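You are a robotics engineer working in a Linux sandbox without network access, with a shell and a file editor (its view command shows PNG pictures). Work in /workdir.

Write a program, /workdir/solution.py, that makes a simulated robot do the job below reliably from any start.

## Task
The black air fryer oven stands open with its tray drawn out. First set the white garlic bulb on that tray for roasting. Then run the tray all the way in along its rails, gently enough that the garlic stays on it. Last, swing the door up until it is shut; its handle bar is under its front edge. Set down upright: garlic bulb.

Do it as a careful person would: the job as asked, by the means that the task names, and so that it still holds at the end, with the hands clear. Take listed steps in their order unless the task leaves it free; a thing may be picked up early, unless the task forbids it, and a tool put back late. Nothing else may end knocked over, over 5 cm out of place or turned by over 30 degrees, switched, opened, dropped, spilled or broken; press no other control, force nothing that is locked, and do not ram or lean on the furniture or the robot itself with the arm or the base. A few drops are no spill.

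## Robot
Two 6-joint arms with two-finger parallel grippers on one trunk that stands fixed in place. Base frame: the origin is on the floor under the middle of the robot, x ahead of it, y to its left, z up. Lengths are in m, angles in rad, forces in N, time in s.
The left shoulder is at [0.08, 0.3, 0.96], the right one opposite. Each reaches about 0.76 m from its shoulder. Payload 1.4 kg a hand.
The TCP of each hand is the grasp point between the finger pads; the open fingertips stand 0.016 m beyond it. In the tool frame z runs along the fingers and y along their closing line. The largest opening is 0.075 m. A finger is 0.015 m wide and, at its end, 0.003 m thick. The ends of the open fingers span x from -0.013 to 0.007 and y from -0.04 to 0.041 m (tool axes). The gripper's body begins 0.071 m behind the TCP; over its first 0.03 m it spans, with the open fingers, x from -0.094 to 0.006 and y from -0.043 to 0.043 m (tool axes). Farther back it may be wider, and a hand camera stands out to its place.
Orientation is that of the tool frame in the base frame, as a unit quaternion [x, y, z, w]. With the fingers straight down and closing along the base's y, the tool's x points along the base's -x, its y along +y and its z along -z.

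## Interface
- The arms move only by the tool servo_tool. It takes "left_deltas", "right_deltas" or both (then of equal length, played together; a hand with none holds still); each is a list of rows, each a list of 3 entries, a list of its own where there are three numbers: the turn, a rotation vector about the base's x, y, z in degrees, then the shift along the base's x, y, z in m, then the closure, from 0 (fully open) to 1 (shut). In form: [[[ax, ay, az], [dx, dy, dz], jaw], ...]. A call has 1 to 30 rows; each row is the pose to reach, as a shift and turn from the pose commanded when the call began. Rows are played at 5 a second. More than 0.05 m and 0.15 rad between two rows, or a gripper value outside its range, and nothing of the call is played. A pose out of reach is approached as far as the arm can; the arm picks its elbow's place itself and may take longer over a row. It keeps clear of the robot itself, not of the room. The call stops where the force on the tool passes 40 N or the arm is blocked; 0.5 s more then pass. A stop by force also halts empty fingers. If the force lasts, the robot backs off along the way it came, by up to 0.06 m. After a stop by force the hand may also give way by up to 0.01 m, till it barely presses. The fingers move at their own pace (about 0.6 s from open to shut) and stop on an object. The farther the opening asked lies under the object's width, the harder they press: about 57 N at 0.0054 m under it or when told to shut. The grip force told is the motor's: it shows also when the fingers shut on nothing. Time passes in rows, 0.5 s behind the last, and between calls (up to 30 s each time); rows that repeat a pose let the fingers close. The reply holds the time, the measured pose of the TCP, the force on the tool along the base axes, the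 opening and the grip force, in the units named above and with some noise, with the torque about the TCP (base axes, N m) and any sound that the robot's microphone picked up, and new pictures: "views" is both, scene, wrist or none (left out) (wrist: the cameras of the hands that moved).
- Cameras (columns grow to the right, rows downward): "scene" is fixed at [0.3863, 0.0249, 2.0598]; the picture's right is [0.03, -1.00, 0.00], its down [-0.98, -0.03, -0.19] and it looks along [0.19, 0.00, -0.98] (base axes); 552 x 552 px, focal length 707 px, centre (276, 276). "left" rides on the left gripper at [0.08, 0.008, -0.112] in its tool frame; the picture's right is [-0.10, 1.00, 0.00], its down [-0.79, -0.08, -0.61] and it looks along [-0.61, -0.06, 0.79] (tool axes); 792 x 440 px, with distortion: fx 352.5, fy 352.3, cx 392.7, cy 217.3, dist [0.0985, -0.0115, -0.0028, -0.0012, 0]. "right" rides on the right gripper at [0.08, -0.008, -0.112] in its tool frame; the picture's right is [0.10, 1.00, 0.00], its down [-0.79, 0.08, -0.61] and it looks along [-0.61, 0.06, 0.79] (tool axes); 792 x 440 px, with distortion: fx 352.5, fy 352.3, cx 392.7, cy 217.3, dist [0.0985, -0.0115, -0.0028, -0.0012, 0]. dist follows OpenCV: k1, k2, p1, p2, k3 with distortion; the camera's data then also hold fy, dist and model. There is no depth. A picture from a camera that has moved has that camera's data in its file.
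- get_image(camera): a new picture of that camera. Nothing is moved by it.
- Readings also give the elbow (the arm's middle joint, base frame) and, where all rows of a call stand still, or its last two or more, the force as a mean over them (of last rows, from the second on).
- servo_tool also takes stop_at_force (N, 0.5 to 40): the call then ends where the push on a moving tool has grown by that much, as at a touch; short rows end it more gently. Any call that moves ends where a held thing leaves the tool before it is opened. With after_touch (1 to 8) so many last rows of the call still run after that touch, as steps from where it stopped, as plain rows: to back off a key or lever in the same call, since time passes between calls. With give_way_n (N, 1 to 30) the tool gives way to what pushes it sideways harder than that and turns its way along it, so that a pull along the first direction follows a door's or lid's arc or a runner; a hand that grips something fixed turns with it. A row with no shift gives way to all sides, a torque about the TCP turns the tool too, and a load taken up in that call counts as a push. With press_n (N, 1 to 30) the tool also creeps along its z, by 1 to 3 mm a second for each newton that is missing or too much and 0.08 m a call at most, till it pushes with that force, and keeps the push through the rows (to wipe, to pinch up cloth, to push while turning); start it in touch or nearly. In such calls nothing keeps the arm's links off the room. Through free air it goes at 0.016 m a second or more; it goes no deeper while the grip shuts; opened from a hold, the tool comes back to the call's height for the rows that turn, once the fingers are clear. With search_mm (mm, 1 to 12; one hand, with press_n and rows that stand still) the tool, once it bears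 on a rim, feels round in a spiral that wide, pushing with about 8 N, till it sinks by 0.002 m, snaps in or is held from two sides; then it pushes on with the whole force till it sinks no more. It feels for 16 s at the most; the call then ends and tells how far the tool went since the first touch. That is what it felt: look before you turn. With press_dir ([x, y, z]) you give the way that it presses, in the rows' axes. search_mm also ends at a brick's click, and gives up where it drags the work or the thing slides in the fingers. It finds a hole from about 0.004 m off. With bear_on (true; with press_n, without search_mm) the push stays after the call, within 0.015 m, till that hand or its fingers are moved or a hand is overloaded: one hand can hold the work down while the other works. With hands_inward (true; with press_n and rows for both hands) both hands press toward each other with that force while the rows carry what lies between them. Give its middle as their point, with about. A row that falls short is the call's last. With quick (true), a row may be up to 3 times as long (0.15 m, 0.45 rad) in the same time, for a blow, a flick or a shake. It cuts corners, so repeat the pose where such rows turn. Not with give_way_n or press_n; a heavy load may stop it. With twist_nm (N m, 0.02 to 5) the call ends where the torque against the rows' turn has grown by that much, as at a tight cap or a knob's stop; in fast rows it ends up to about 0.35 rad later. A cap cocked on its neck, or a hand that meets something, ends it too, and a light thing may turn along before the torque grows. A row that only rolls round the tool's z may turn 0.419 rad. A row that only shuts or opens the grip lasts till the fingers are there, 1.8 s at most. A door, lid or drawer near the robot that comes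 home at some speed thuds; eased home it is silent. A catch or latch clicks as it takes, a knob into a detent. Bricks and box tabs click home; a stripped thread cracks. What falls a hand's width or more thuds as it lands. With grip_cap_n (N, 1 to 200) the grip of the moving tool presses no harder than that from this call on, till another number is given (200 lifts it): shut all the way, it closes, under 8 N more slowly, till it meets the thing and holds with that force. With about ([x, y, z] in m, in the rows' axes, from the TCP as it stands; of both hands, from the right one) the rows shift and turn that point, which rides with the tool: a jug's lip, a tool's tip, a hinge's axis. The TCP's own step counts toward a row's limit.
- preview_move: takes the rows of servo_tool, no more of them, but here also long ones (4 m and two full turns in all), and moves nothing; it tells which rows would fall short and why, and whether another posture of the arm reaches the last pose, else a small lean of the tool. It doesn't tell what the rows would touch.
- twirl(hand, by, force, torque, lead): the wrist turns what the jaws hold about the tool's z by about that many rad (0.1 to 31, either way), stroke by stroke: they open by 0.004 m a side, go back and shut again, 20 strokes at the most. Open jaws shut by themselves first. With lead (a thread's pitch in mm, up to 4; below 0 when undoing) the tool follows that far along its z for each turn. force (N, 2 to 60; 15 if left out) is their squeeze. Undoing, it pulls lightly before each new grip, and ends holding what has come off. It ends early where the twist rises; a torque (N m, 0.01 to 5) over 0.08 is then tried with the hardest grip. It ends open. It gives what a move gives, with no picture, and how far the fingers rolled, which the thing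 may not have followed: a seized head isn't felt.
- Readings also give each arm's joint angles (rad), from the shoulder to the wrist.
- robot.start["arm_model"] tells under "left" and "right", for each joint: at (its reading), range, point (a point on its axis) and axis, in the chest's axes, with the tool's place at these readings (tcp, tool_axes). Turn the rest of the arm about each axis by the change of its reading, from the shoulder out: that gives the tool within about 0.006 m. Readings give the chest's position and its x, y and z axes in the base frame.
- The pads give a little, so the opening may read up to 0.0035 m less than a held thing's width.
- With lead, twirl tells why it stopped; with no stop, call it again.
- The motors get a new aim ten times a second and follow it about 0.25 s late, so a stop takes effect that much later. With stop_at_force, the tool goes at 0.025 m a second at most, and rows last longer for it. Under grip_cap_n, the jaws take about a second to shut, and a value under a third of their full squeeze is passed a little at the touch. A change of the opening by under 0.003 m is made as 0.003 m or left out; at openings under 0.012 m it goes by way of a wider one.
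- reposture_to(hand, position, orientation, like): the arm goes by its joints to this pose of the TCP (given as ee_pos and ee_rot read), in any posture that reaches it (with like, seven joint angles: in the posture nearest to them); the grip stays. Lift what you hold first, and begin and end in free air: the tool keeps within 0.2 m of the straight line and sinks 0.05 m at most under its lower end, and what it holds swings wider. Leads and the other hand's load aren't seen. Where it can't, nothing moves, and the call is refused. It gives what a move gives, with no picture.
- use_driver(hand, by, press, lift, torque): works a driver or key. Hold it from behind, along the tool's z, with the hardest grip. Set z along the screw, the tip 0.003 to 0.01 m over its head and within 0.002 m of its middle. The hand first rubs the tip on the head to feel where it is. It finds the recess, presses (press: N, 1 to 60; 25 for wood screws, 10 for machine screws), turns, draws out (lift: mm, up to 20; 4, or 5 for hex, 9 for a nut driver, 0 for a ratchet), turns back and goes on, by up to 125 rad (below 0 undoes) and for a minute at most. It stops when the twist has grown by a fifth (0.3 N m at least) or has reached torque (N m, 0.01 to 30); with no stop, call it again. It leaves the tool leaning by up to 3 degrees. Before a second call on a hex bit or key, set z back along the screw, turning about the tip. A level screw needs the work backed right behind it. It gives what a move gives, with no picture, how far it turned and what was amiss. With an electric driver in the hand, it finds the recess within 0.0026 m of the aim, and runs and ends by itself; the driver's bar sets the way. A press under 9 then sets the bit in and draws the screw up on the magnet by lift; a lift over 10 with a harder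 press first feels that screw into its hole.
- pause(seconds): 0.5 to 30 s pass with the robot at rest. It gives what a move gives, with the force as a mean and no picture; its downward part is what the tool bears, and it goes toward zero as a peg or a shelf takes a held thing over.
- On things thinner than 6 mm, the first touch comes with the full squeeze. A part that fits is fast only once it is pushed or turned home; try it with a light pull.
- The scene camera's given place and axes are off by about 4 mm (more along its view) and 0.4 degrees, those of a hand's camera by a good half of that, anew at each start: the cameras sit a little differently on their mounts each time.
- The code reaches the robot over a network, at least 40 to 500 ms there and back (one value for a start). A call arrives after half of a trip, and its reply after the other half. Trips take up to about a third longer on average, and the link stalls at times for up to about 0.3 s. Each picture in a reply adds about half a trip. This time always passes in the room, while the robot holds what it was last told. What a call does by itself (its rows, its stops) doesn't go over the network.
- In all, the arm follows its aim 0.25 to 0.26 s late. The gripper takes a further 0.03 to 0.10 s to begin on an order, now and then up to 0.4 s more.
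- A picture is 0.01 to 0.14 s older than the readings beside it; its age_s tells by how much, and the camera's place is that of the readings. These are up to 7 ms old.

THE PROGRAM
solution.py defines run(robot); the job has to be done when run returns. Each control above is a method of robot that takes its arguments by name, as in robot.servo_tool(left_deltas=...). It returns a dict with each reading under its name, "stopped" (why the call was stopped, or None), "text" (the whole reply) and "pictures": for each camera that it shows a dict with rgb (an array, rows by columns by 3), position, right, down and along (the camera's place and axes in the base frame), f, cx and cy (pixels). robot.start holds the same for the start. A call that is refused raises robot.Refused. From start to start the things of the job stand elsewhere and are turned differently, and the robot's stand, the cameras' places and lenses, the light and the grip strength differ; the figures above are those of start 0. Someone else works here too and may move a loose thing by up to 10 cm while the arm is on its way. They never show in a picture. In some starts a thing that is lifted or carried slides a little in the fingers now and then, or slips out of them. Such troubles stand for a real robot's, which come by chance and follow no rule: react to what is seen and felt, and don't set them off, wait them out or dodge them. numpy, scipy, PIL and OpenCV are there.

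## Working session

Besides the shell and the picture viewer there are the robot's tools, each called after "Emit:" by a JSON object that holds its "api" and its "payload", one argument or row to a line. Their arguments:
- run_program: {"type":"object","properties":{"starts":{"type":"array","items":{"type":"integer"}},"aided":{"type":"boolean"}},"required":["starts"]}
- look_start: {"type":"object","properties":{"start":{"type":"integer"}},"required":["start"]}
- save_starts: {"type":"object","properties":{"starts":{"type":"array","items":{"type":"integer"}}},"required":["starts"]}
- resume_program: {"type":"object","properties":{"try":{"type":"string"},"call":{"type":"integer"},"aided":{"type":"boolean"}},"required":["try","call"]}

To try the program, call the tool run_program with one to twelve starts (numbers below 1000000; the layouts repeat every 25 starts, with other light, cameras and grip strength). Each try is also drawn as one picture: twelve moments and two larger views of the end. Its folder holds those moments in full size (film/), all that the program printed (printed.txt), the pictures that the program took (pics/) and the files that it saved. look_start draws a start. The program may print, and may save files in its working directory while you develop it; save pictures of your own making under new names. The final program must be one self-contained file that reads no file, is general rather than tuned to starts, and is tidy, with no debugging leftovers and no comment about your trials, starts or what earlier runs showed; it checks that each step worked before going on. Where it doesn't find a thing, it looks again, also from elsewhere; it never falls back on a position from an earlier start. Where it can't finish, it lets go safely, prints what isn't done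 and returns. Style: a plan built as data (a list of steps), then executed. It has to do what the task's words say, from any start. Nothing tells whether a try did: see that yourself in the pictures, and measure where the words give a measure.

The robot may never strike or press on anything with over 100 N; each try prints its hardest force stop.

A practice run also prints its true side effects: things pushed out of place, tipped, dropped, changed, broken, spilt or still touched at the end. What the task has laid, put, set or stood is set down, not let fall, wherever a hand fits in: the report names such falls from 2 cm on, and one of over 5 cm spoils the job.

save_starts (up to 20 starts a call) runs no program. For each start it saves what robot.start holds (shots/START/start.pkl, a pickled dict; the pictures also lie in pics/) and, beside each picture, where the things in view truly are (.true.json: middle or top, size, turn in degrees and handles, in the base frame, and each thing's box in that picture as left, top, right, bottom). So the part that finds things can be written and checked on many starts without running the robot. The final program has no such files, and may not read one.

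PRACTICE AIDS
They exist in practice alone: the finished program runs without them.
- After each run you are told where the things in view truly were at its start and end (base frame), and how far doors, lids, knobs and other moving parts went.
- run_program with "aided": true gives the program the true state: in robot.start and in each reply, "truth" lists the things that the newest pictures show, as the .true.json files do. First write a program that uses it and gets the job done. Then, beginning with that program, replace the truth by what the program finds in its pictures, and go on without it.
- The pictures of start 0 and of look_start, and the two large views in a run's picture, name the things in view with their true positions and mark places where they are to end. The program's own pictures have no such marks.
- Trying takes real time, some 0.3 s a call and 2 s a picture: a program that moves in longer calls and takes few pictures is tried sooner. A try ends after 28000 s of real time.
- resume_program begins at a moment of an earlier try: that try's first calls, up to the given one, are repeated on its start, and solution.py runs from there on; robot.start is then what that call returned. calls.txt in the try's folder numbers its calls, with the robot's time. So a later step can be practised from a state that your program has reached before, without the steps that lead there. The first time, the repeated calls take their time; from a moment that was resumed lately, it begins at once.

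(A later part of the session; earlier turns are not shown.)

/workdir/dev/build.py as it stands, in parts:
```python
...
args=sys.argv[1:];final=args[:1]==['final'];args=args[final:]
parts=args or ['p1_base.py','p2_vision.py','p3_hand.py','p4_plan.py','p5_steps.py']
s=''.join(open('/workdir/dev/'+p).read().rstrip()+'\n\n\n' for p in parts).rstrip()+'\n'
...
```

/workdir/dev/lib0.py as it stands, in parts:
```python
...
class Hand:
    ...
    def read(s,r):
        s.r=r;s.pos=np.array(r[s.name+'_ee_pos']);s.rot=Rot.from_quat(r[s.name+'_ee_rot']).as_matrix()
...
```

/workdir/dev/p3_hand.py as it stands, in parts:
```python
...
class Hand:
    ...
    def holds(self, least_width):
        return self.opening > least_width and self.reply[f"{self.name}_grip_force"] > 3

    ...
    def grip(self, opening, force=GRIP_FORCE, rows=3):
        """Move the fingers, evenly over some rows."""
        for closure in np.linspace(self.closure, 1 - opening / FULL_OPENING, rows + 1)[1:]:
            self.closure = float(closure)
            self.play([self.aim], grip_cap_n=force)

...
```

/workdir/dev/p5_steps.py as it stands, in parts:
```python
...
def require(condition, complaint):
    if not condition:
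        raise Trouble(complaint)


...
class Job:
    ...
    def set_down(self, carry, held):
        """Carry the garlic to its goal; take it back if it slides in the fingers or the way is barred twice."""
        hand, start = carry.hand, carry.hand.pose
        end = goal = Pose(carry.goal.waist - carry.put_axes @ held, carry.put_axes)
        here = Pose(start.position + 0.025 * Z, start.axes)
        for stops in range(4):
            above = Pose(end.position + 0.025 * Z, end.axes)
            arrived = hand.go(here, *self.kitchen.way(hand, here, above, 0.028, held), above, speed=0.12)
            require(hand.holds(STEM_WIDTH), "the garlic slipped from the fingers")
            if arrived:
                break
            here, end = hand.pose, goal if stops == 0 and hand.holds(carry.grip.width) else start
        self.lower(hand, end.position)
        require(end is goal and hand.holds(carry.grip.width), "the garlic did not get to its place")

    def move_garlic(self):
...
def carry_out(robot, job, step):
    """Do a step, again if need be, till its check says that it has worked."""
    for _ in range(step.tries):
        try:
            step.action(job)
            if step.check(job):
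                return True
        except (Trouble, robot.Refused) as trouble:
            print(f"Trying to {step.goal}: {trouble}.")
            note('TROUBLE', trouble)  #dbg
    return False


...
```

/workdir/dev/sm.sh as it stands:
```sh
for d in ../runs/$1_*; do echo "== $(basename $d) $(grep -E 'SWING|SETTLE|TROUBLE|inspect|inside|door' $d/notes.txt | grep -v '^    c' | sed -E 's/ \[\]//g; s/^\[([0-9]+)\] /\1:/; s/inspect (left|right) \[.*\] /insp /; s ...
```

```bash
cd /workdir/dev; bash sm.sh 033; python3 t28.py 033; cat t28.py
```

```text
== 033_start70 34:insp 0.0 0.0 0.539|58:inside [-2.4 -7.2  1. ] 0.565|90:door [ 5.4 -0.4  2.1] 0.718|
== 033_start71 59:insp 0.0 0.0 0.466|84:inside [ 5.7 -5.8 -0. ] 0.634|114:door [ 4.4 -0.1  1.1] 0.756|
== 033_start72 64:insp 0.0 0.0 0.607|87:inside [11.3  0.8 -2. ] 0.57|116:door [ 1. -1.  0.] 0.757|
== 033_start73 34:!! is not where it was|42:insp 0.0 0.0 0.561|54:SETTLE [-25.6  -6.4   1.3]|58:!! slipped from the fingers|66:insp 0.0 0.0 0.582|98:insp 0.0 0.0 0.485|120:inside [-3.4 -5.   1.4] 0.559|150:door [ 1.9 -4.1  2.1] 0.715|
== 033_start74 62:insp 0.0 0.0 0.555|87:inside [ 4.1 -2.   6.4] 0.592|118:door [-0.2 -7.3  4. ] 0.711|
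== 033_start75 60:insp 0.0 0.0 0.529|83:inside [12.  -3.2 -4.5] 0.531|112:door [-3.1 -3.1 -1.9] 0.746|
== 033_start76 11:!! is not where it was|19:insp 0.0 0.0 0.579|81:insp 0.0 0.0 0.566|103:inside [7.1 3.6 0.3] 0.568|132:door [-5.9 -3.9 -2.1] 0.726|
== 033_start77 61:insp 0.0 0.0 0.531|85:inside [-2.5 -0.6  3.5] 0.594|114:door [-3.1  1.1 -1.9] 0.753|
== 033_start78 63:insp 0.0 0.0 0.549|87:inside [ 8.6 -0.6 -3.1] 0.567|115:door [ 1.8 -5.6 -3.1] 0.775|
== 033_start79 14:SETTLE [ 87.7 300.   67.1]|18:!! slipped from the fingers|26:insp 0.0 0.0 0.606|30:!! is not where it was|38:insp 0.0 0.0 0.389|76:SETTLE [102.9 226.7  50.6]|80:!! slipped from the fingers|88:insp 0.0 0.0 0.557|122:insp 0.0 0.0 0.585|146:inside [12.2  1.2 -3. ] 0.56|176:door [ 2.5 -3.8 -2.5] 0.776|
== 033_start80 14:SETTLE [-101.4   79.4    2.2]|36:SETTLE [104.  195.9  10.7]|40:!! slipped from the fingers|48:insp 124.0 40.0 0.444|83:insp 124.0 90.0 0.518|112:insp 124.0 120.0 0.578|149:SETTLE [114.  208.1   8.6]|153:!! slipped from the fingers|161:insp 124.0 -160.0 0.514|193:insp 124.0 120.0 0.6|251:insp 0.0 0.0 0.578|275:inside [17.2 -8.9 -3.6] 0.554|305:door [ 0.4 -1.   0. ] 0.695|
== 033_start81 11:!! is not where it was|19:insp 0.0 0.0 0.599|82:insp 0.0 0.0 0.568|104:inside [ 1.4 -6.1  1.7] 0.625|133:door [-3.4 -4.3  0.4] 0.713|
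# last picture before the door is taken (tray in), and the last picture of all (door shut)
from tv import *
import glob,re
ims=[]
for d in sorted(sum((glob.glob(f'../runs/{a}*') for a in sys.argv[1:]),[])):
    P=sorted(glob.glob(d+'/pics/*left.png'),key=lambda f:int(f.split('/')[-1].split('_')[0]))
    ins=sorted(glob.glob(d+'/ov_*inside.jpg'))
    a=cv2.imread(ins[-1])[...,::-1] if ins else np.zeros((440,792,3),'uint8')
    b=(255*(cv2.imread(P[-1])[::-1,::-1,::-1]/255)**.6).astype('uint8')
    a=np.ascontiguousarray(cv2.resize(a[90:370,240:560],(400,350)));cv2.putText(a,d.split('/')[-1],(5,20),0,.6,(255,255,0),2)
    ims.append(np.hstack([a,cv2.resize(b,(630,350))]))
save(ims,2,k=.8)
```

View /workdir/pics/z.png

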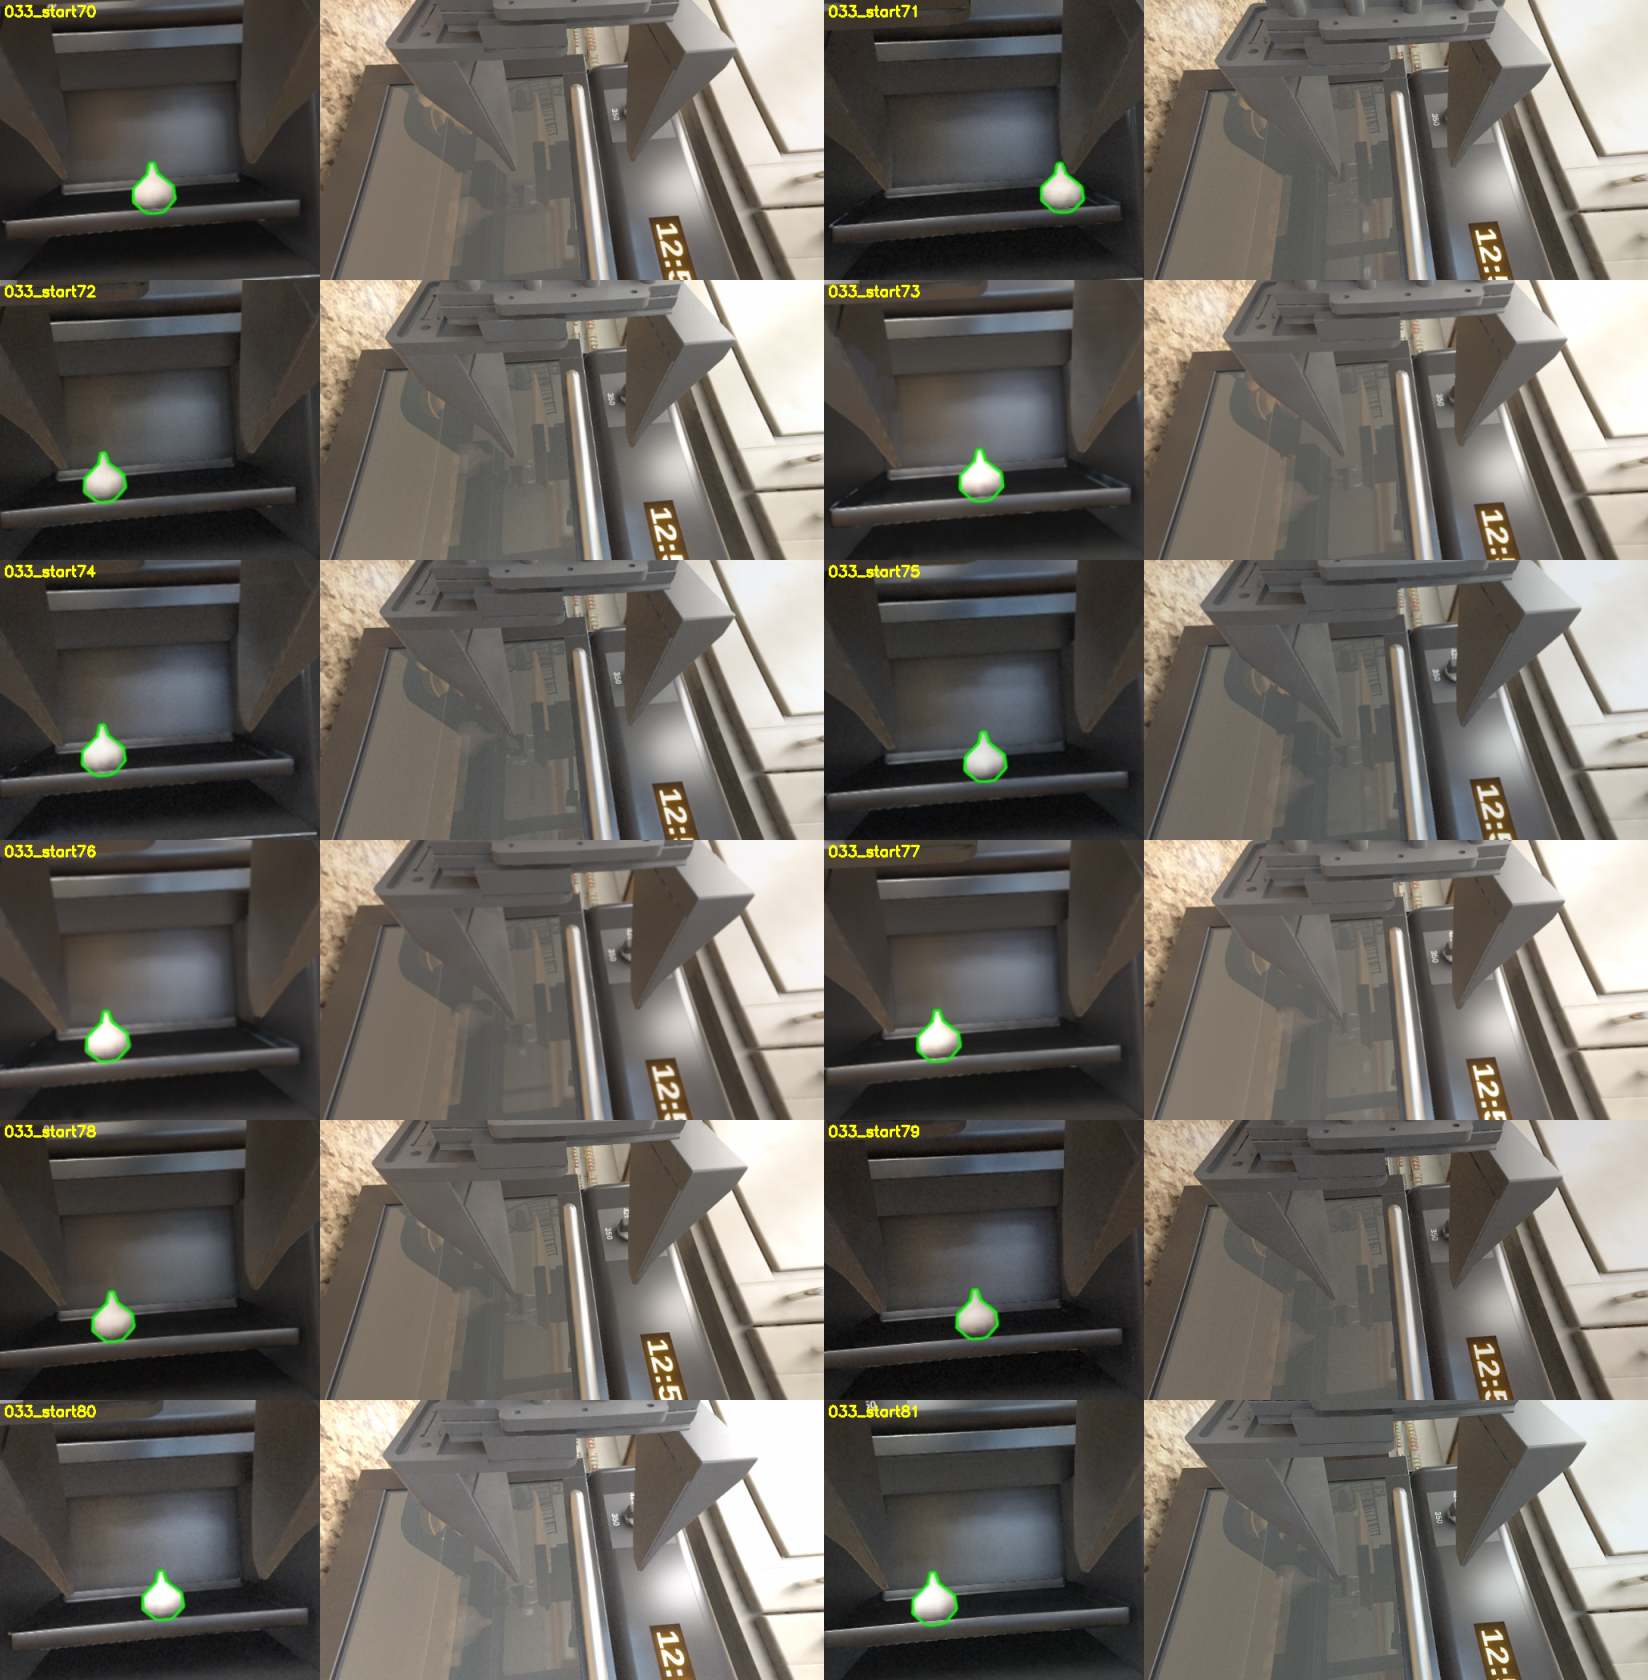

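```bash
cd /workdir/dev; sed -n 1,200p ../runs/033_start80/notes.txt | grep -v agree | cut -c1-260 | sed -n 14,75p
```

```text
[6] carry! right 0.014 0.014 [ 9.6 42.   0. ] [-2.  0.  5.] [-209. -270.   21.] [22.1 42.   0. ] 0.0
    c7 r t17.6 n5 d[ 39.1  -3.3 -25.6] j0.00 -> [ 649.6 -197.8  979.6] F[-10.0, -1.3, -2.3] w0.0749 g0.1  
    c8 r t18.5 n1 d[0. 0. 0.] j0.00 -> [ 649.6 -197.8  979.9] F[-7.8, -0.5, -2.7] w0.0749 g0.0  
    c9 r t19.4 n1 d[0. 0. 0.] j0.00 -> [ 649.7 -197.9  979.9] F[-7.5, -1.1, -2.1] w0.0749 g0.1  
[9] pick right miss [-0.2 -3.2 -0.2] 0.544 [ 9.  42.  -0.5] []
[9] state [ 0.3  1.4 -1.7  2.  -0.  -1.7 -0.   0.   0. ] [-0.4  3.4 -0.4]
    c10 r t21.7 n5 d[ 33.9  -1.7 -30. ] j0.00 -> [ 683.7 -198.3  951.3] F[-10.8, -0.5, -2.6] w0.0749 g0.0  
    c11 r t22.5 n1 d[ 6.  -1.7 -5.1] j0.00 -> [ 689.6 -201.   946.7] F[-16.7, -1.8, -3.1] w0.0749 g0.0  
[11] grasp [-2.   1.   5.6]
    c12 r t25.0 n1 d[0. 0. 0.] j1.00 -> [ 688.9 -201.   944.1] F[4.7, 0.4, 1.1] w0.0506 g15.5  
[12] gripped [-4.5  0.   4.4] 0.051
    c13 r t28.3 n18 d[-130.2   99.9   26.4] j1.00 -> [ 660.6 -182.5  964.1] F[-4.4, -1.4, -0.5] w0.0397 g15.9 stopped in row 7 (right hand): the held thing left the tool; the commanded pose is now the 
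[14] SETTLE [-101.4   79.4    2.2]
    c15 r t35.5 n17 d[-101.4   79.4    2.2] j1.00 -> [ 563.1 -105.5  965.8] F[8.1, 2.2, 0.7] w0.0394 g15.8  
    c16 r t36.7 n2 d[ -3.8   2.9 -12.1] j1.00 -> [ 564.8 -102.3  965.3] F[7.0, 1.5, 3.7] w0.0394 g16.3  
    c17 r t37.6 n1 d[ 0.   0.  -3.5] j1.00 -> [ 565.5 -101.1  964.9] F[1.9, -0.3, 1.3] w0.0394 g16.2  
[17] down [ 6.5  1.6 23. ] [-10.1   1.5 -13.9] 0.039
    c18 r t38.8 n1 d[ 0.   0.  -3.5] j1.00 -> [ 566.8 -100.6  964.9] F[3.2, 0.8, 2.1] w0.0394 g16.8  
[18] down [ 7.9  2.1 23. ] [-11.4   1.  -17.4] 0.039
    c19 r t40.4 n2 d[ 0.   0.  10.4] j1.00 -> [ 563.  -101.5  965.3] F[2.2, 0.4, 0.9] w0.039 g16.3  
    c20 r t41.3 n1 d[0. 0. 0.] j0.67 -> [ 562.9 -101.4  965.2] F[0.8, -0.9, 0.0] w0.039 g15.9  
    c21 r t42.4 n1 d[0. 0. 0.] j0.33 -> [ 558.8 -102.4  961.3] F[0.9, -0.5, 0.1] w0.0502 g0.1  
    c22 r t43.4 n1 d[0. 0. 0.] j0.00 -> [ 556.9 -103.   959.9] F[-2.7, -1.8, -0.5] w0.0749 g0.0  
    c23 r t45.5 n7 d[-47.4 -22.4  47.2] j0.00 -> [ 513.1 -122.3 1003. ] F[3.6, 1.8, 1.8] w0.0749 g0.0  
    c24 r t49.0 n14 d[-176.6 -160.6   25.3] j0.00 -> [ 334.5 -281.9 1034.4] F[1.3, 2.0, 1.4] w0.0749 g0.0  
    c25 r t49.9 n1 d[0. 0. 0.] j0.00 -> [ 334.5 -282.4 1034.3] F[1.8, 2.1, 1.6] w0.0749 g0.1  
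[25] survey (array([773.2, 175.1, 914. ]), np.float64(0.0)) [575.4 -97.  935. ] 0.689 []
[25] carry left 0.014 0.018 [-13.6  34.    0. ] [-2.  0.  5.] [-83.  50. 100.] [-6.8 34.   0. ] 0.0
[25] lag left [ 0.9 -0.9  0.7]
    c26 l t55.2 n14 d[ 161.5 -355.7  -27.4] j0.00 -> [ 490.4  -72.9 1006. ] F[-4.1, 4.0, -2.3] w0.0749 g0.1  
    c27 l t56.0 n1 d[0. 0. 0.] j0.00 -> [ 490.3  -72.9 1006.1] F[-2.8, 3.7, -0.8] w0.0749 g0.1  
    c28 l t57.0 n1 d[0. 0. 0.] j0.00 -> [ 490.3  -73.  1006.1] F[-3.9, 4.9, -2.0] w0.0749 g0.1  
[28] rough [ -2.  -15.8  13.7] 0.587
[28] level left doubt 3.119 miss [1.2 2.1 0.7]
[28] pick left miss [ -4.4 -11.7  -3.9] 0.586 [-12.6  36.6   0.6] []
[28] state [ 0.8  1.8 -1.9  2.5  0.6 -0.4  0.1  0.1  0. ] [2.4 7.3 0.9]
[28] carry! left 0.014 0.02 [-13.6  34.    0. ] [-2.  0.  5.] [-83.   0. 100.] [-11.2  34.    0. ] 0.0
    c29 l t60.6 n5 d[ 33.  -23.1 -29.3] j0.00 -> [521.  -98.2 978.6] F[2.8, -4.2, 2.9] w0.0749 g0.0  
    c30 l t61.4 n1 d[0. 0. 0.] j0.00 -> [521.7 -98.4 978.5] F[-0.4, 0.7, 1.5] w0.0749 g0.0  
    c31 l t62.4 n1 d[0. 0. 0.] j0.00 -> [521.7 -98.4 978.5] F[-0.6, 0.2, 0.2] w0.0749 g0.1  
[31] pick left miss [ 6.2  1.2 -0.1] 0.577 [-13.6  33.9   0.4] []
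[31] state [ 0.7  1.8 -2.   2.6  0.4 -0.5  0.1  0.2  0. ] [0.5 6.6 0.3]
    c32 l t64.6 n5 d[ 38.8  -7.5 -26.6] j0.00 -> [ 559.9 -106.8  951.6] F[-7.2, 6.8, -1.0] w0.0749 g0.0  
    c33 l t65.5 n1 d[ 7.  -1.4 -2.4] j0.00 -> [ 567.4 -108.8  949.9] F[-6.5, 7.4, -2.1] w0.0749 g0.0  
[33] grasp [-1.3  0.2  4.9]
    c34 l t68.1 n1 d[0. 0. 0.] j1.00 -> [ 567.5 -108.5  949.8] F[-4.7, 4.0, 0.4] w0.0477 g16.2  
[34] gripped [-1.4 -0.   4.9] 0.048
    c35 l t71.5 n30 d[ 91.2 265.1 121.1] j1.00 -> [ 557.8  -39.3 1055.1] F[-6.1, 5.2, -3.0] w0.032 g0.1 stopped in row 12 (left hand): the held thing left the tool; the commanded pose is now the 
[36] SETTLE [104.  195.9  10.7]
    c37 l t76.2 n1 d[0. 0. 0.] j0.67 -> [ 557.6  -39.9 1055. ] F[0.2, -0.6, 0.6] w0.025 g0.1  
    c38 l t77.3 n1 d[0. 0. 0.] j0.33 -> [ 557.5  -40.  1055. ] F[0.4, 0.2, 0.6] w0.0499 g0.0  
    c39 l t78.3 n1 d[0. 0. 0.] j0.00 -> [ 557.5  -40.1 1055. ] F[-0.9, -0.5, -1.3] w0.0749 g0.0  
    c40 l t80.4 n7 d[-55.4  13.5  40.3] j0.00 -> [ 507.3  -28.1 1091.8] F[5.5, -3.6, 3.0] w0.0749 g0.1  
[40] TROUBLE the garlic slipped from the fingers
    c41 l t83.9 n14 d[-171.4  296.5  -63.8] j0.00 -> [ 333.7  268.7 1034.7] F[0.1, -1.3, -0.8] w0.0749 g0.1  
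    c42 r t84.8 n1 d[0. 0. 0.] j0.00 -> [ 334.3 -282.4 1033. ] F[-1.2, 0.5, -0.2] w0.0749 g0.1  
[42] survey (array([773.2, 175.1, 914. ]), np.float64(0.0)) [589.9 -23.5 935. ] 0.713 []
[42] lag right [-2.9 -0.3 -2.5]
    c43 r t88.8 n14 d[151.5 263.4 -24.5] j0.00 -> [ 485.9  -20.1 1011. ] F[0.5, -1.3, -0.1] w0.0749 g0.1  
    c44 r t89.7 n1 d[0. 0. 0.] j0.00 -> [ 485.9  -20.1 1010.9] F[-1.8, -2.7, -1.3] w0.0749 g0.0  
    c45 r t90.6 n1 d[0. 0. 0.] j0.00 -> [ 485.9  -20.  1010.9] F[-2.3, -2.9, -0.8] w0.0749 g0.1  
[45] rough [-3.4  6.1  1.3] 0.395
```

```bash
cd /workdir/dev; cp p5_steps.py p5_v7.py; head -3 e9a.py
python3 - <<'E'
s=open('p5_steps.py').read()
s=s.replace('''        hand, start = carry.hand, carry.hand.pose
        end = goal =''','''        hand, start, gripped = carry.hand, carry.hand.pose, carry.hand.opening
        end = goal =''')
s=s.replace('''        require(end is goal and hand.holds(carry.grip.width), "the garlic did not get to its place")
''','''        require(hand.holds(gripped - 0.005), "the garlic slid in the fingers")
        require(end is goal, "the garlic did not get to its place")
''')
s=s.replace('''        except (Trouble, robot.Refused) as trouble:''','''        except (Trouble, robot.Refused, ValueError, IndexError, cv2.error) as trouble:''')
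open('p5_steps.py','w').write(s)
E
diff p5_v7.py p5_steps.py
# how much does the opening change during ordinary carries?
python3 - <<'E'
import glob,re
for d in sorted(glob.glob('/workdir/runs/03[0-3]_*')):
    g=None;out=[]
    last=None
    for l in open(d+'/notes.txt'):
        m=re.search(r'\] gripped .*\] ([\d.]+)',l)
        if m:
            if g and last: out.append((g,last))
            g=float(m[1]);last=None
        m=re.search(r'\] down .*\] ([\d.]+)',l)
        if m: last=float(m[1])
    if g and last: out.append((g,last))
    print(d[-11:],[(round(a*1000),round((b-a)*1000)) for a,b in out])
E
```

```text
# experiment: the garlic is let go of over the door / tilted on the tray once, to try the recovery
_set_down = Job.set_down
def set_down(self, carry, held):
179c179
<         hand, start = carry.hand, carry.hand.pose
---
>         hand, start, gripped = carry.hand, carry.hand.pose, carry.hand.opening
190c190,191
<         require(end is goal and hand.holds(carry.grip.width), "the garlic did not get to its place")
---
>         require(hand.holds(gripped - 0.005), "the garlic slid in the fingers")
>         require(end is goal, "the garlic did not get to its place")
369c370
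<         except (Trouble, robot.Refused) as trouble:
---
>         except (Trouble, robot.Refused, ValueError, IndexError, cv2.error) as trouble:
030_start50 [(45, 0), (44, 0)]
030_start51 [(44, 0), (45, -1)]
030_start52 [(47, 0), (50, 0)]
030_start53 [(49, 0), (49, -1)]
030_start54 [(50, 0)]
030_start55 [(51, 0), (50, 0)]
031_start56 [(45, 0), (51, 0)]
031_start57 [(49, 0), (49, 0)]
031_start58 [(51, 0), (45, 0)]
031_start59 [(50, 0), (44, 0)]
031_start60 [(47, -2), (50, 0)]
031_start61 [(50, 0), (48, 0)]
031_start63 [(46, 0)]
031_start64 [(46, 0), (47, 0)]
031_start65 [(44, 0)]
031_start66 [(50, 0), (51, 0)]
031_start67 [(50, 0), (45, -1)]
031_start69 [(50, 0), (47, 0)]
032_start54 [(45, 0)]
032_start57 [(50, 0), (46, 0), (50, 0), (45, 0)]
032_start58 [(51, 0), (48, 0), (49, 0), (50, 0), (51, 0)]
032_start61 [(45, 0), (50, 0), (51, 0), (51, 0)]
033_start70 [(49, 0)]
033_start71 [(46, 0), (46, 0)]
033_start72 [(49, 0), (49, -1)]
033_start73 [(44, 0), (51, -1)]
033_start74 [(51, 0), (48, 0)]
033_start75 [(46, 0), (50, -2)]
033_start76 [(47, 0), (45, 0)]
033_start77 [(47, 0), (48, 0)]
033_start78 [(51, 0), (46, 0)]
033_start79 [(46, -1), (47, -1)]
033_start80 [(51, -12), (50, 0), (49, -3), (51, 0), (48, -3), (51, 0), (44, 0)]
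033_start81 [(46, -1), (49, -1)]
```

```bash
cd /workdir/dev; (echo 'MODES=[((-0.085,0.0,0.118),75),((-0.07,0.05,0.118),-80),((-0.08,-0.06,0.118),80)]'; cat e9.py) > e9a.py; python3 build.py p1_base.py p2_vision.py p3_hand.py p4_plan.py p5_steps.py e9a.py
```

```text
1431 lines
```

Emit:
{"api": "run_program", "payload": {
  "starts": [54,57,58,61,70],
  "aided": true
}}

```text
start 54: the program ran to its end; ended at 230 s after 113 calls; force stops 0; side effects: none; picture: runs/034_start54/film.png
truly, at the start (base frame, m): garlic bulb middle [0.578, -0.167, 0.943], turned 118.0 degrees; air fryer oven tray top [0.745, 0.17, 0.993], turned -90.0 degrees; air fryer oven tray middle [0.745, 0.17, 0.993], slid to 0.17 (shut 0.0, open 0.17); air fryer oven door middle [0.642, 0.17, 0.948], turned to 81.8 degrees (shut 0.0, open 88.0); fruit tartlet middle [0.53, 0.4, 0.933]; snack tray middle [0.585, 0.43, 0.925], turned -176.0 degrees; hulled strawberry middle [0.708, -0.28, 0.932], turned -180.0 degrees; fruit tartlet middle [0.6, 0.43, 0.933]; fruit tartlet middle [0.63, 0.351, 0.932]; can drawer middle [0.744, -0.11, 0.746], slid to 0.0 (shut 0.0, open 0.432)
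truly, at the end (base frame, m): air fryer oven door middle [0.768, 0.17, 1.066], turned to 0.2 degrees (shut 0.0, open 88.0); fruit tartlet middle [0.53, 0.4, 0.933]; snack tray middle [0.585, 0.43, 0.925], turned -176.0 degrees; fruit tartlet middle [0.63, 0.35, 0.933]; fruit tartlet middle [0.6, 0.43, 0.933]; hulled strawberry middle [0.708, -0.28, 0.932], turned -180.0 degrees
truly, parts that move: air fryer oven tray slides from 0 (shut) to 170 (open) mm: 170 at the start, -0 to 170 on the way, 0 at the end; air fryer oven door turns from 0 (shut) to 88 (open) degrees: 81.8 at the start, 0.2 to 81.9 on the way, 0.2 at the end; can drawer slides from 0 (shut) to 432 (open) mm: 0 at the start, 0 to 0 on the way, 0 at the end; air fryer oven dial turns from 0 (shut) to 270 (open) degrees: 0 at the start, 0 to 0 on the way, 0 at the end; utensil top drawer slides from 0 (shut) to 432 (open) mm: 0 at the start, 0 to 0 on the way, 0 at the end
Trying to set the garlic upright on the tray: experiment.
Done.

start 57: the program ran to its end; ended at 1005 s after 419 calls; force stops 0; side effects: garlic tipped; picture: runs/034_start57/film.png
truly, at the start (base frame, m): garlic bulb middle [0.62, -0.114, 0.943], turned -53.0 degrees; air fryer oven tray top [0.745, 0.12, 0.993], turned -90.0 degrees; air fryer oven tray middle [0.745, 0.12, 0.993], slid to 0.17 (shut 0.0, open 0.17); air fryer oven door middle [0.642, 0.12, 0.948], turned to 81.8 degrees (shut 0.0, open 88.0); fruit tartlet middle [0.53, 0.35, 0.933]; hulled strawberry middle [0.66, -0.33, 0.932], turned -180.0 degrees; fruit tartlet middle [0.55, 0.45, 0.933]; snack tray middle [0.585, 0.38, 0.925], turned -176.0 degrees; fruit tartlet middle [0.6, 0.38, 0.933]; fruit tartlet middle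 [0.63, 0.301, 0.932]; fruit tartlet middle [0.63, 0.46, 0.933]; can drawer middle [0.744, -0.16, 0.746], slid to 0.0 (shut 0.0, open 0.432)
truly, at the end (base frame, m): garlic bulb middle [0.766, 0.156, 1.011], turned -176.0 degrees; air fryer oven tray top [0.745, 0.12, 0.993], turned -90.0 degrees; air fryer oven tray middle [0.745, 0.12, 0.993], slid to 0.17 (shut 0.0, open 0.17); air fryer oven door middle [0.642, 0.12, 0.948], turned to 81.8 degrees (shut 0.0, open 88.0); fruit tartlet middle [0.53, 0.35, 0.933]; fruit tartlet middle [0.55, 0.45, 0.933]; snack tray middle [0.585, 0.38, 0.925], turned -176.0 degrees; fruit tartlet middle [0.6, 0.38, 0.933]; fruit tartlet middle [0.63, 0.301, 0.932]; hulled strawberry middle [0.66, -0.33, 0.932], turned -180.0 degrees; fruit tartlet middle [0.63, 0.46, 0.933]
truly, parts that move: air fryer oven tray slides from 0 (shut) to 170 (open) mm: 170 at the start, 170 to 170 on the way, 170 at the end; air fryer oven door turns from 0 (shut) to 88 (open) degrees: 81.8 at the start, 81.8 to 81.8 on the way, 81.8 at the end; can drawer slides from 0 (shut) to 432 (open) mm: 0 at the start, 0 to 0 on the way, 0 at the end; air fryer oven dial turns from 0 (shut) to 270 (open) degrees: 0 at the start, 0 to 0 on the way, 0 at the end; utensil top drawer slides from 0 (shut) to 432 (open) mm: 0 at the start, 0 to 0 on the way, 0 at the end
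Trying to set the garlic upright on the tray: experiment.
Trying to set the garlic upright on the tray: no way to take the garlic was found.
Trying to set the garlic upright on the tray: no way to take the garlic was found.
Trying to set the garlic upright on the tray: no way to take the garlic was found.
Trying to set the garlic upright on the tray: no way to take the garlic was found.
Trying to set the garlic upright on the tray: no way to take the garlic was found.
Trying to set the garlic upright on the tray: no way to take the garlic was found.
Trying to set the garlic upright on the tray: no way to take the garlic was found.
Trying to set the garlic upright on the tray: no way to take the garlic was found.
Trying to set the garlic upright on the tray: no way to take the garlic was found.
Trying to set the garlic upright on the tray: no way to take the garlic was found.
Trying to set the garlic upright on the tray: no way to take the garlic was found.
Trying to set the garlic upright on the tray: no way to take the garlic was found.
Trying to set the garlic upright on the tray: no way to take the garlic was found.
Trying to set the garlic upright on the tray: no way to take the garlic was found.
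Trying to set the garlic upright on the tray: no way to take the garlic was found.
Trying to set the garlic upright on the tray: no way to take the garlic was found.
Trying to set the garlic upright on the tray: no way to take the garlic was found.
Trying to set the garlic upright on the tray: no way to take the garlic was found.
Trying to set the garlic upright on the tray: no way to take the garlic was found.
Trying to set the garlic upright on the tray: no way to take the garlic was found.
Trying to set the garlic upright on the tray: no way to take the garlic was found.
Trying to set the garlic upright on the tray: no way to take the garlic was found.
Not done: set the garlic upright on the tray; run the tray all the way in; swing the door shut

start 58: the program ran to its end; ended at 1155 s after 425 calls; force stops 0; side effects: none; picture: runs/034_start58/film.png
truly, at the start (base frame, m): garlic bulb middle [0.654, -0.155, 0.943], turned 156.0 degrees; air fryer oven tray top [0.745, 0.17, 0.993], turned -90.0 degrees; air fryer oven tray middle [0.745, 0.17, 0.993], slid to 0.17 (shut 0.0, open 0.17); air fryer oven door middle [0.642, 0.17, 0.948], turned to 81.8 degrees (shut 0.0, open 88.0); hulled strawberry middle [0.512, -0.28, 0.932], turned -180.0 degrees; fruit tartlet middle [0.53, 0.4, 0.933]; snack tray middle [0.585, 0.43, 0.925], turned -176.0 degrees; fruit tartlet middle [0.55, 0.5, 0.933]; fruit tartlet middle [0.6, 0.43, 0.933]; fruit tartlet middle [0.63, 0.351, 0.932]; fruit tartlet middle [0.63, 0.51, 0.933]; can drawer middle [0.744, -0.11, 0.746], slid to 0.0 (shut 0.0, open 0.432)
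truly, at the end (base frame, m): garlic bulb middle [0.769, 0.225, 1.023], turned -133.0 degrees; air fryer oven tray top [0.745, 0.17, 0.993], turned -90.0 degrees; air fryer oven tray middle [0.745, 0.17, 0.993], slid to 0.17 (shut 0.0, open 0.17); air fryer oven door middle [0.642, 0.17, 0.948], turned to 81.8 degrees (shut 0.0, open 88.0); hulled strawberry middle [0.512, -0.28, 0.932], turned -180.0 degrees; fruit tartlet middle [0.53, 0.4, 0.933]; snack tray middle [0.585, 0.43, 0.925], turned -176.0 degrees; fruit tartlet middle [0.63, 0.351, 0.932]; fruit tartlet middle [0.6, 0.43, 0.933]; fruit tartlet middle [0.55, 0.5, 0.933]; fruit tartlet middle [0.63, 0.51, 0.933]
truly, parts that move: air fryer oven tray slides from 0 (shut) to 170 (open) mm: 170 at the start, 170 to 170 on the way, 170 at the end; air fryer oven door turns from 0 (shut) to 88 (open) degrees: 81.8 at the start, 81.8 to 81.8 on the way, 81.8 at the end; can drawer slides from 0 (shut) to 432 (open) mm: 0 at the start, 0 to 0 on the way, 0 at the end; air fryer oven dial turns from 0 (shut) to 270 (open) degrees: 0 at the start, 0 to 0 on the way, 0 at the end
Trying to set the garlic upright on the tray: experiment.
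Trying to set the garlic upright on the tray: the garlic is not where it was.
Trying to set the garlic upright on the tray: the fingers missed the garlic.
Trying to set the garlic upright on the tray: no way to take the garlic was found.
Trying to set the garlic upright on the tray: no way to take the garlic was found.
Trying to set the garlic upright on the tray: no way to take the garlic was found.
Trying to set the garlic upright on the tray: no way to take the garlic was found.
Trying to set the garlic upright on the tray: no way to take the garlic was found.
Trying to set the garlic upright on the tray: no way to take the garlic was found.
Trying to set the garlic upright on the tray: no way to take the garlic was found.
Trying to set the garlic upright on the tray: no way to take the garlic was found.
Trying to set the garlic upright on the tray: no way to take the garlic was found.
Trying to set the garlic upright on the tray: no way to take the garlic was found.
Trying to set the garlic upright on the tray: no way to take the garlic was found.
Trying to set the garlic upright on the tray: no way to take the garlic was found.
Trying to set the garlic upright on the tray: no way to take the garlic was found.
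Trying to set the garlic upright on the tray: no way to take the garlic was found.
Trying to set the garlic upright on the tray: no way to take the garlic was found.
Trying to set the garlic upright on the tray: no way to take the garlic was found.
Trying to set the garlic upright on the tray: no way to take the garlic was found.
Trying to set the garlic upright on the tray: no way to take the garlic was found.
Trying to set the garlic upright on the tray: no way to take the garlic was found.
Trying to set the garlic upright on the tray: no way to take the garlic was found.
Not done: set the garlic upright on the tray; run the tray all the way in; swing the door shut

start 61: the program ran to its end; ended at 411 s after 196 calls; force stops 0; side effects: none; picture: runs/034_start61/film.png
truly, at the start (base frame, m): garlic bulb middle [0.62, -0.141, 0.943], turned -139.0 degrees; air fryer oven tray top [0.695, 0.12, 0.993], turned -90.0 degrees; air fryer oven tray middle [0.695, 0.12, 0.993], slid to 0.17 (shut 0.0, open 0.17); air fryer oven door middle [0.592, 0.12, 0.948], turned to 81.8 degrees (shut 0.0, open 88.0); fruit tartlet middle [0.48, 0.35, 0.933]; hulled strawberry middle [0.511, -0.33, 0.932], turned -180.0 degrees; snack tray middle [0.535, 0.38, 0.925], turned -176.0 degrees; fruit tartlet middle [0.5, 0.45, 0.933]; fruit tartlet middle [0.55, 0.38, 0.933]; fruit tartlet middle [0.58, 0.301, 0.932]; fruit tartlet middle [0.58, 0.46, 0.933]; utensil top drawer middle [0.694, 0.377, 0.743], slid to 0.0 (shut 0.0, open 0.432); can drawer middle [0.694, -0.16, 0.746], slid to 0.0 (shut 0.0, open 0.432)
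truly, at the end (base frame, m): air fryer oven door middle [0.719, 0.12, 1.066], turned to 0.0 degrees (shut 0.0, open 88.0); fruit tartlet middle [0.48, 0.35, 0.933]; hulled strawberry middle [0.511, -0.33, 0.932], turned -180.0 degrees; snack tray middle [0.535, 0.38, 0.925], turned -176.0 degrees; fruit tartlet middle [0.5, 0.45, 0.933]; fruit tartlet middle [0.55, 0.38, 0.933]; fruit tartlet middle [0.58, 0.3, 0.933]; fruit tartlet middle [0.58, 0.46, 0.933]
truly, parts that move: air fryer oven tray slides from 0 (shut) to 170 (open) mm: 170 at the start, -0 to 170 on the way, 0 at the end; air fryer oven door turns from 0 (shut) to 88 (open) degrees: 81.8 at the start, 0 to 81.9 on the way, 0 at the end; utensil top drawer slides from 0 (shut) to 432 (open) mm: 0 at the start, 0 to 0 on the way, 0 at the end; can drawer slides from 0 (shut) to 432 (open) mm: 0 at the start, 0 to 0 on the way, 0 at the end; air fryer oven dial turns from 0 (shut) to 270 (open) degrees: 0 at the start, 0 to 0 on the way, 0 at the end
Trying to set the garlic upright on the tray: experiment.
Done.

start 70: the program ran to its end; ended at 422 s after 183 calls; force stops 0; side effects: none; picture: runs/034_start70/film.png
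truly, at the start (base frame, m): garlic bulb middle [0.535, -0.118, 0.943], turned -112.0 degrees; air fryer oven tray top [0.745, 0.17, 0.993], turned -90.0 degrees; air fryer oven tray middle [0.745, 0.17, 0.993], slid to 0.17 (shut 0.0, open 0.17); air fryer oven door middle [0.642, 0.17, 0.948], turned to 81.8 degrees (shut 0.0, open 88.0); hulled strawberry middle [0.674, -0.28, 0.932], turned -180.0 degrees; fruit tartlet middle [0.53, 0.4, 0.933]; snack tray middle [0.585, 0.43, 0.925], turned -176.0 degrees; fruit tartlet middle [0.63, 0.351, 0.932]; fruit tartlet middle [0.6, 0.43, 0.933]; fruit tartlet middle [0.55, 0.5, 0.933]; can drawer middle [0.744, -0.11, 0.746], slid to 0.0 (shut 0.0, open 0.432); fruit tartlet middle [0.63, 0.51, 0.933]
truly, at the end (base frame, m): air fryer oven door middle [0.769, 0.17, 1.066], turned to 0.0 degrees (shut 0.0, open 88.0); fruit tartlet middle [0.53, 0.4, 0.933]; snack tray middle [0.585, 0.43, 0.925], turned -176.0 degrees; fruit tartlet middle [0.63, 0.35, 0.933]; fruit tartlet middle [0.6, 0.43, 0.933]; fruit tartlet middle [0.55, 0.5, 0.933]; hulled strawberry middle [0.674, -0.28, 0.932], turned -180.0 degrees; fruit tartlet middle [0.63, 0.51, 0.933]
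truly, parts that move: air fryer oven tray slides from 0 (shut) to 170 (open) mm: 170 at the start, -0 to 170 on the way, 0.1 at the end; air fryer oven door turns from 0 (shut) to 88 (open) degrees: 81.8 at the start, 0 to 81.9 on the way, 0 at the end; can drawer slides from 0 (shut) to 432 (open) mm: 0 at the start, 0 to 0 on the way, 0 at the end; air fryer oven dial turns from 0 (shut) to 270 (open) degrees: 0 at the start, 0 to 0 on the way, 0 at the end; utensil top drawer slides from 0 (shut) to 432 (open) mm: 0 at the start, 0 to 0 on the way, 0 at the end
Trying to set the garlic upright on the tray: the garlic is not where it was.
Trying to set the garlic upright on the tray: experiment.
Done.
```

```bash
cd /workdir/dev; for s in 57 58; do echo == $s; grep -v -E '^    c|agree|state|level|lag|rough' ../runs/034_start$s/notes.txt | awk '/DROP/{f=1} f' | head -48 | cut -c1-220; done; python3 - <<'E'
import cv2,numpy as np
a=[cv2.imread(f'/workdir/runs/034_start{s}/film.png') for s in (57,58)]
print([x.shape for x in a])
E
```

```text
== 57
[40] DROP ((-0.07, 0.05, 0.118), -80)
[44] TROUBLE experiment
[46] survey (array([772. , 116.8, 914. ]), np.float64(0.0)) [ 764.7  149.8 1014. ] 0.787 [([0.766, 0.156, 1.011], 123)]
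[52] lies [(124, 50, 0.691), (124, 40, 0.675), (124, 30, 0.657)]
[52] inspect left [-36, 4] 124.0 50.0 0.593 [([0.766, 0.156, 1.011], 123)]
[52] carry left -0.009 -0.088 [-4. 24.  0.] [-2.  0.  5.] [-229.  -330.    23.8] [-30.7  24.    0. ] 124.0
[55] pick left miss [-2.5  6.3 -3.6] 0.57 [-4.2 23.7 -0.3] [([0.766, 0.156, 1.011], 123)]
[55] carry left -0.006 -0.074 [-4. 24.  0.] [-2.  0.  5.] [-229. -330.   24.] [-22.7  22.    0. ] 122.809
[58] pick left miss [-0.6  0.4  0.3] 0.504 [-4.2 24.9 -0.2] [([0.766, 0.156, 1.011], 123)]
[58] carry left -0.006 -0.074 [-4. 24.  0.] [-2.  0.  5.] [-229. -330.   24.] [-22.7  22.    0. ] 122.809
[61] pick left miss [-0.3  0.4 -0.2] 0.5 [-4.1 24.8 -0.2] [([0.766, 0.156, 1.011], 123)]
[61] TROUBLE no way to take the garlic was found
[63] survey (array([772. , 116.8, 914. ]), np.float64(0.0)) [ 764.7  149.9 1014. ] 0.787 [([0.766, 0.156, 1.011], 123)]
[69] lies [(124, 50, 0.694), (124, 40, 0.692), (124, 30, 0.663)]
[69] inspect left [-36, 12] 124.0 50.0 0.605 [([0.766, 0.156, 1.011], 123)]
[69] carry left -0.006 -0.076 [-4. 24.  0.] [-2.  0.  5.] [-229. -330.   24.] [-22.7  22.    0. ] 122.809
[72] pick left miss [ 0.5  0.1 -0.3] 0.544 [-3.8 24.7  0.1] [([0.766, 0.156, 1.011], 123)]
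[72] carry left -0.006 -0.074 [-4. 24.  0.] [-2.  0.  5.] [-229. -330.   24.] [-22.7  22.    0. ] 122.809
[75] pick left miss [ 0.8 -0.4  0.1] 0.534 [-3.9 24.7  0.1] [([0.766, 0.156, 1.011], 123)]
[75] carry left -0.006 -0.074 [-4. 24.  0.] [-2.  0.  5.] [-229. -330.   24.] [-22.7  22.    0. ] 122.809
[78] pick left miss [ 0.1 -0.7 -0.1] 0.53 [-3.9 24.6  0. ] [([0.766, 0.156, 1.011], 123)]
[78] TROUBLE no way to take the garlic was found
[80] survey (array([772. , 116.8, 914. ]), np.float64(0.0)) [ 764.7  149.8 1014. ] 0.788 [([0.766, 0.156, 1.011], 123)]
[86] lies [(124, 50, 0.703), (124, 40, 0.697), (124, 30, 0.673)]
[86] inspect left [-36, 12] 124.0 50.0 0.624 [([0.766, 0.156, 1.011], 123)]
[86] carry left -0.006 -0.076 [-4. 24.  0.] [-2.  0.  5.] [-229. -330.   24.] [-22.7  22.    0. ] 122.809
[89] pick left miss [0.4 0.4 0.7] 0.512 [-3.9 24.8 -0.2] [([0.766, 0.156, 1.011], 123)]
[89] carry left -0.006 -0.075 [-4. 24.  0.] [-2.  0.  5.] [-229. -330.   24.] [-22.7  22.    0. ] 122.809
[92] pick left miss [ 0.2  0.3 -0.6] 0.535 [-3.9 24.7 -0.2] [([0.766, 0.156, 1.011], 123)]
[92] carry left -0.006 -0.075 [-4. 24.  0.] [-2.  0.  5.] [-229. -330.   24.] [-22.7  22.    0. ] 122.809
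[95] pick left miss [-0.6 -0.   0.2] 0.526 [-3.9 24.5 -0.2] [([0.766, 0.156, 1.011], 123)]
[95] TROUBLE no way to take the garlic was found
[97] survey (array([772. , 116.8, 914. ]), np.float64(0.0)) [ 764.6  149.9 1014. ] 0.795 [([0.766, 0.156, 1.011], 123)]
[103] lies [(124, 50, 0.697), (124, 40, 0.682), (124, 30, 0.662)]
[103] inspect left [-36, 12] 124.0 50.0 0.613 [([0.766, 0.156, 1.011], 123)]
[103] carry left -0.006 -0.076 [-4. 24.  0.] [-2.  0.  5.] [-229. -330.   24.] [-22.7  22.    0. ] 122.809
[106] pick left miss [ 1.6 -0.2  0.4] 0.497 [-4.  25.1 -0.1] [([0.766, 0.156, 1.011], 123)]
[106] carry left -0.006 -0.075 [-4. 24.  0.] [-2.  0.  5.] [-229. -330.   24.] [-22.7  22.    0. ] 122.809
[109] pick left miss [ 0.7 -0.1 -0.3] 0.527 [-4.2 24.3 -0.4] [([0.766, 0.156, 1.011], 123)]
[109] carry left -0.006 -0.075 [-4. 24.  0.] [-2.  0.  5.] [-229. -330.   24.] [-22.7  22.    0. ] 122.809
[112] pick left miss [-0.3 -0.  -0.6] 0.538 [-4.1 24.1 -0.4] [([0.766, 0.156, 1.011], 123)]
[112] TROUBLE no way to take the garlic was found
[114] survey (array([772. , 116.8, 914. ]), np.float64(0.0)) [ 764.6  149.9 1014. ] 0.788 [([0.766, 0.156, 1.011], 123)]
[120] lies [(124, 50, 0.694), (124, 40, 0.685), (124, 30, 0.669)]
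[120] inspect left [-36, 12] 124.0 50.0 0.595 [([0.766, 0.156, 1.011], 123)]
[120] carry left -0.006 -0.077 [-4. 24.  0.] [-2.  0.  5.] [-229. -330.   24.] [-22.7  22.    0. ] 122.809
[123] pick left miss [-1.   0.2  0.2] 0.537 [-4.  25.  -0.3] [([0.766, 0.156, 1.011], 123)]
[123] carry left -0.006 -0.075 [-4. 24.  0.] [-2.  0.  5.] [-229. -330.   24.] [-22.7  22.    0. ] 122.809
== 58
[45] DROP ((-0.07, 0.05, 0.118), -80)
[49] TROUBLE experiment
[51] survey (array([772.9, 167.2, 914. ]), np.float64(0.0)) [ 707.5  186.7 1014. ] 0.742 [([0.707, 0.188, 1.023], 0)]
[57] lies [(0, 0, 0.674), (124, -10, 0.52), (124, -20, 0.519)]
[57] inspect left [-41, 22] 0.0 0.0 0.573 [([0.707, 0.188, 1.023], 0)]
[57] carry left 0.009 0.011 [-17.9  30.    0. ] [-2.  0.  5.] [-96.    0.  100.8] [-12.2  34.    0. ] 4.0
[60] pick left miss [50.8 32.8 -0.7] 0.546 [-18.2  30.6   0.1] [([0.768, 0.222, 1.023], 0)]
[60] TROUBLE the garlic is not where it was
[62] survey (array([772.9, 167.2, 914. ]), np.float64(0.0)) [ 768.1  221.4 1014. ] 0.676 [([0.768, 0.222, 1.023], 0)]
[68] lies [(0, 0, 0.645), (124, 0, 0.497), (60, 170, 0.495)]
[68] inspect left [-30, 17] 0.0 0.0 0.553 [([0.768, 0.222, 1.023], 0)]
[68] carry left -0.007 -0.047 [ 1.7 24.  -0. ] [3. 0. 8.] [-68.   50.  101.1] [-16.3  30.    0. ] 6.0
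[71] pick left miss [1.2 3.3 3.5] 0.529 [ 1.5 24.5 -0.1] [([0.768, 0.222, 1.023], 0)]
[71] carry! left -0.004 -0.046 [ 1.7 20.   0. ] [29.  0. 21.] [-48.1  29.1 100. ] [-8.9 20.  -0. ] 0.0
[75] pick left miss [ 1.2  0.  -0.2] 0.39 [ 1.8 18.9 -0.3] [([0.768, 0.222, 1.023], 0)]
[79] grasp [18.2 -3.2 30.6]
[80] gripped [22.9 -0.  34.4] 0.0
[84] TROUBLE the fingers missed the garlic
[86] survey (array([772.9, 167.2, 914. ]), np.float64(0.0)) [ 769.4  224.8 1014. ] 0.681 [([0.769, 0.225, 1.023], 0)]
[92] lies [(0, 0, 0.64), (124, 0, 0.488), (124, -10, 0.487)]
[92] inspect left [-30, 17] 0.0 0.0 0.552 [([0.769, 0.225, 1.023], 0)]
[92] carry left -0.007 -0.051 [ 1.9 24.   0. ] [ 6.  0. 11.] [-53.   50.  100.8] [-7.2 28.   0. ] 4.0
[95] pick left miss [0.3 2.3 3.5] 0.568 [ 2.  24.4 -0.2] [([0.769, 0.225, 1.023], 0)]
[95] carry left -0.008 -0.051 [ 1.9 24.   0. ] [3. 0. 8.] [-68.   50.  101.1] [-16.3  30.    0. ] 6.0
[98] pick left miss [-0.5  0.1  0. ] 0.576 [ 1.9 23.9 -0.1] [([0.769, 0.225, 1.023], 0)]
[98] carry left -0.008 -0.051 [ 1.9 24.   0. ] [3. 0. 8.] [-68.   50.  101.1] [-16.3  30.    0. ] 6.0
[101] pick left miss [-0.3  0.1  0.3] 0.57 [ 1.9 24.  -0.2] [([0.769, 0.225, 1.023], 0)]
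[101] TROUBLE no way to take the garlic was found
[103] survey (array([772.9, 167.2, 914. ]), np.float64(0.0)) [ 769.3  224.9 1014. ] 0.677 [([0.769, 0.225, 1.023], 0)]
[109] lies [(0, 0, 0.655), (124, 0, 0.505), (60, 170, 0.505)]
[109] inspect left [-22, 9] 0.0 0.0 0.603 [([0.769, 0.225, 1.023], 0)]
[109] carry left -0.008 -0.052 [ 1.9 24.   0. ] [3. 0. 8.] [-68.   50.  101.1] [-16.3  30.    0. ] 6.0
[112] pick left miss [ 0.5 -0.1 -0.3] 0.571 [ 2.  23.8 -0.1] [([0.769, 0.225, 1.023], 0)]
[112] carry left -0.008 -0.051 [ 1.9 24.   0. ] [3. 0. 8.] [-68.   50.  101.1] [-16.3  30.    0. ] 6.0
[115] pick left miss [0.5 0.1 0.1] 0.575 [ 2.  23.8 -0.2] [([0.769, 0.225, 1.023], 0)]
[115] carry left -0.008 -0.051 [ 1.9 24.   0. ] [3. 0. 8.] [-68.   50.  101.1] [-16.3  30.    0. ] 6.0
[118] pick left miss [ 0.5 -0.4 -0. ] 0.567 [ 2.  23.7 -0.1] [([0.769, 0.225, 1.023], 0)]
[118] TROUBLE no way to take the garlic was found
[120] survey (array([772.9, 167.2, 914. ]), np.float64(0.0)) [ 769.3  224.8 1014. ] 0.678 [([0.769, 0.225, 1.023], 0)]
[126] lies [(0, 0, 0.65), (124, 0, 0.507), (60, 170, 0.504)]
[126] inspect left [-22, 9] 0.0 0.0 0.582 [([0.769, 0.225, 1.023], 0)]
[126] carry left -0.009 -0.052 [ 1.9 24.   0. ] [3. 0. 8.] [-68.   50.  101.1] [-16.3  30.    0. ] 6.0
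[129] pick left miss [ 0.5  0.4 -0.1] 0.577 [ 1.9 23.6 -0.4] [([0.769, 0.225, 1.023], 0)]
[129] carry left -0.008 -0.051 [ 1.9 24.   0. ] [3. 0. 8.] [-68.   50.  101.1] [-16.3  30.    0. ] 6.0
[132] pick left miss [-1.2 -0.4  0.1] 0.573 [ 2.  23.8 -0.1] [([0.769, 0.225, 1.023], 0)]
[132] carry left -0.008 -0.051 [ 1.9 24.   0. ] [3. 0. 8.] [-68.   50.  101.1] [-16.3  30.    0. ] 6.0
[135] pick left miss [-0.4 -0.2  0.1] 0.567 [ 1.9 23.8 -0.3] [([0.769, 0.225, 1.023], 0)]
[135] TROUBLE no way to take the garlic was found
[(1000, 1280, 3), (1000, 1280, 3)]
```

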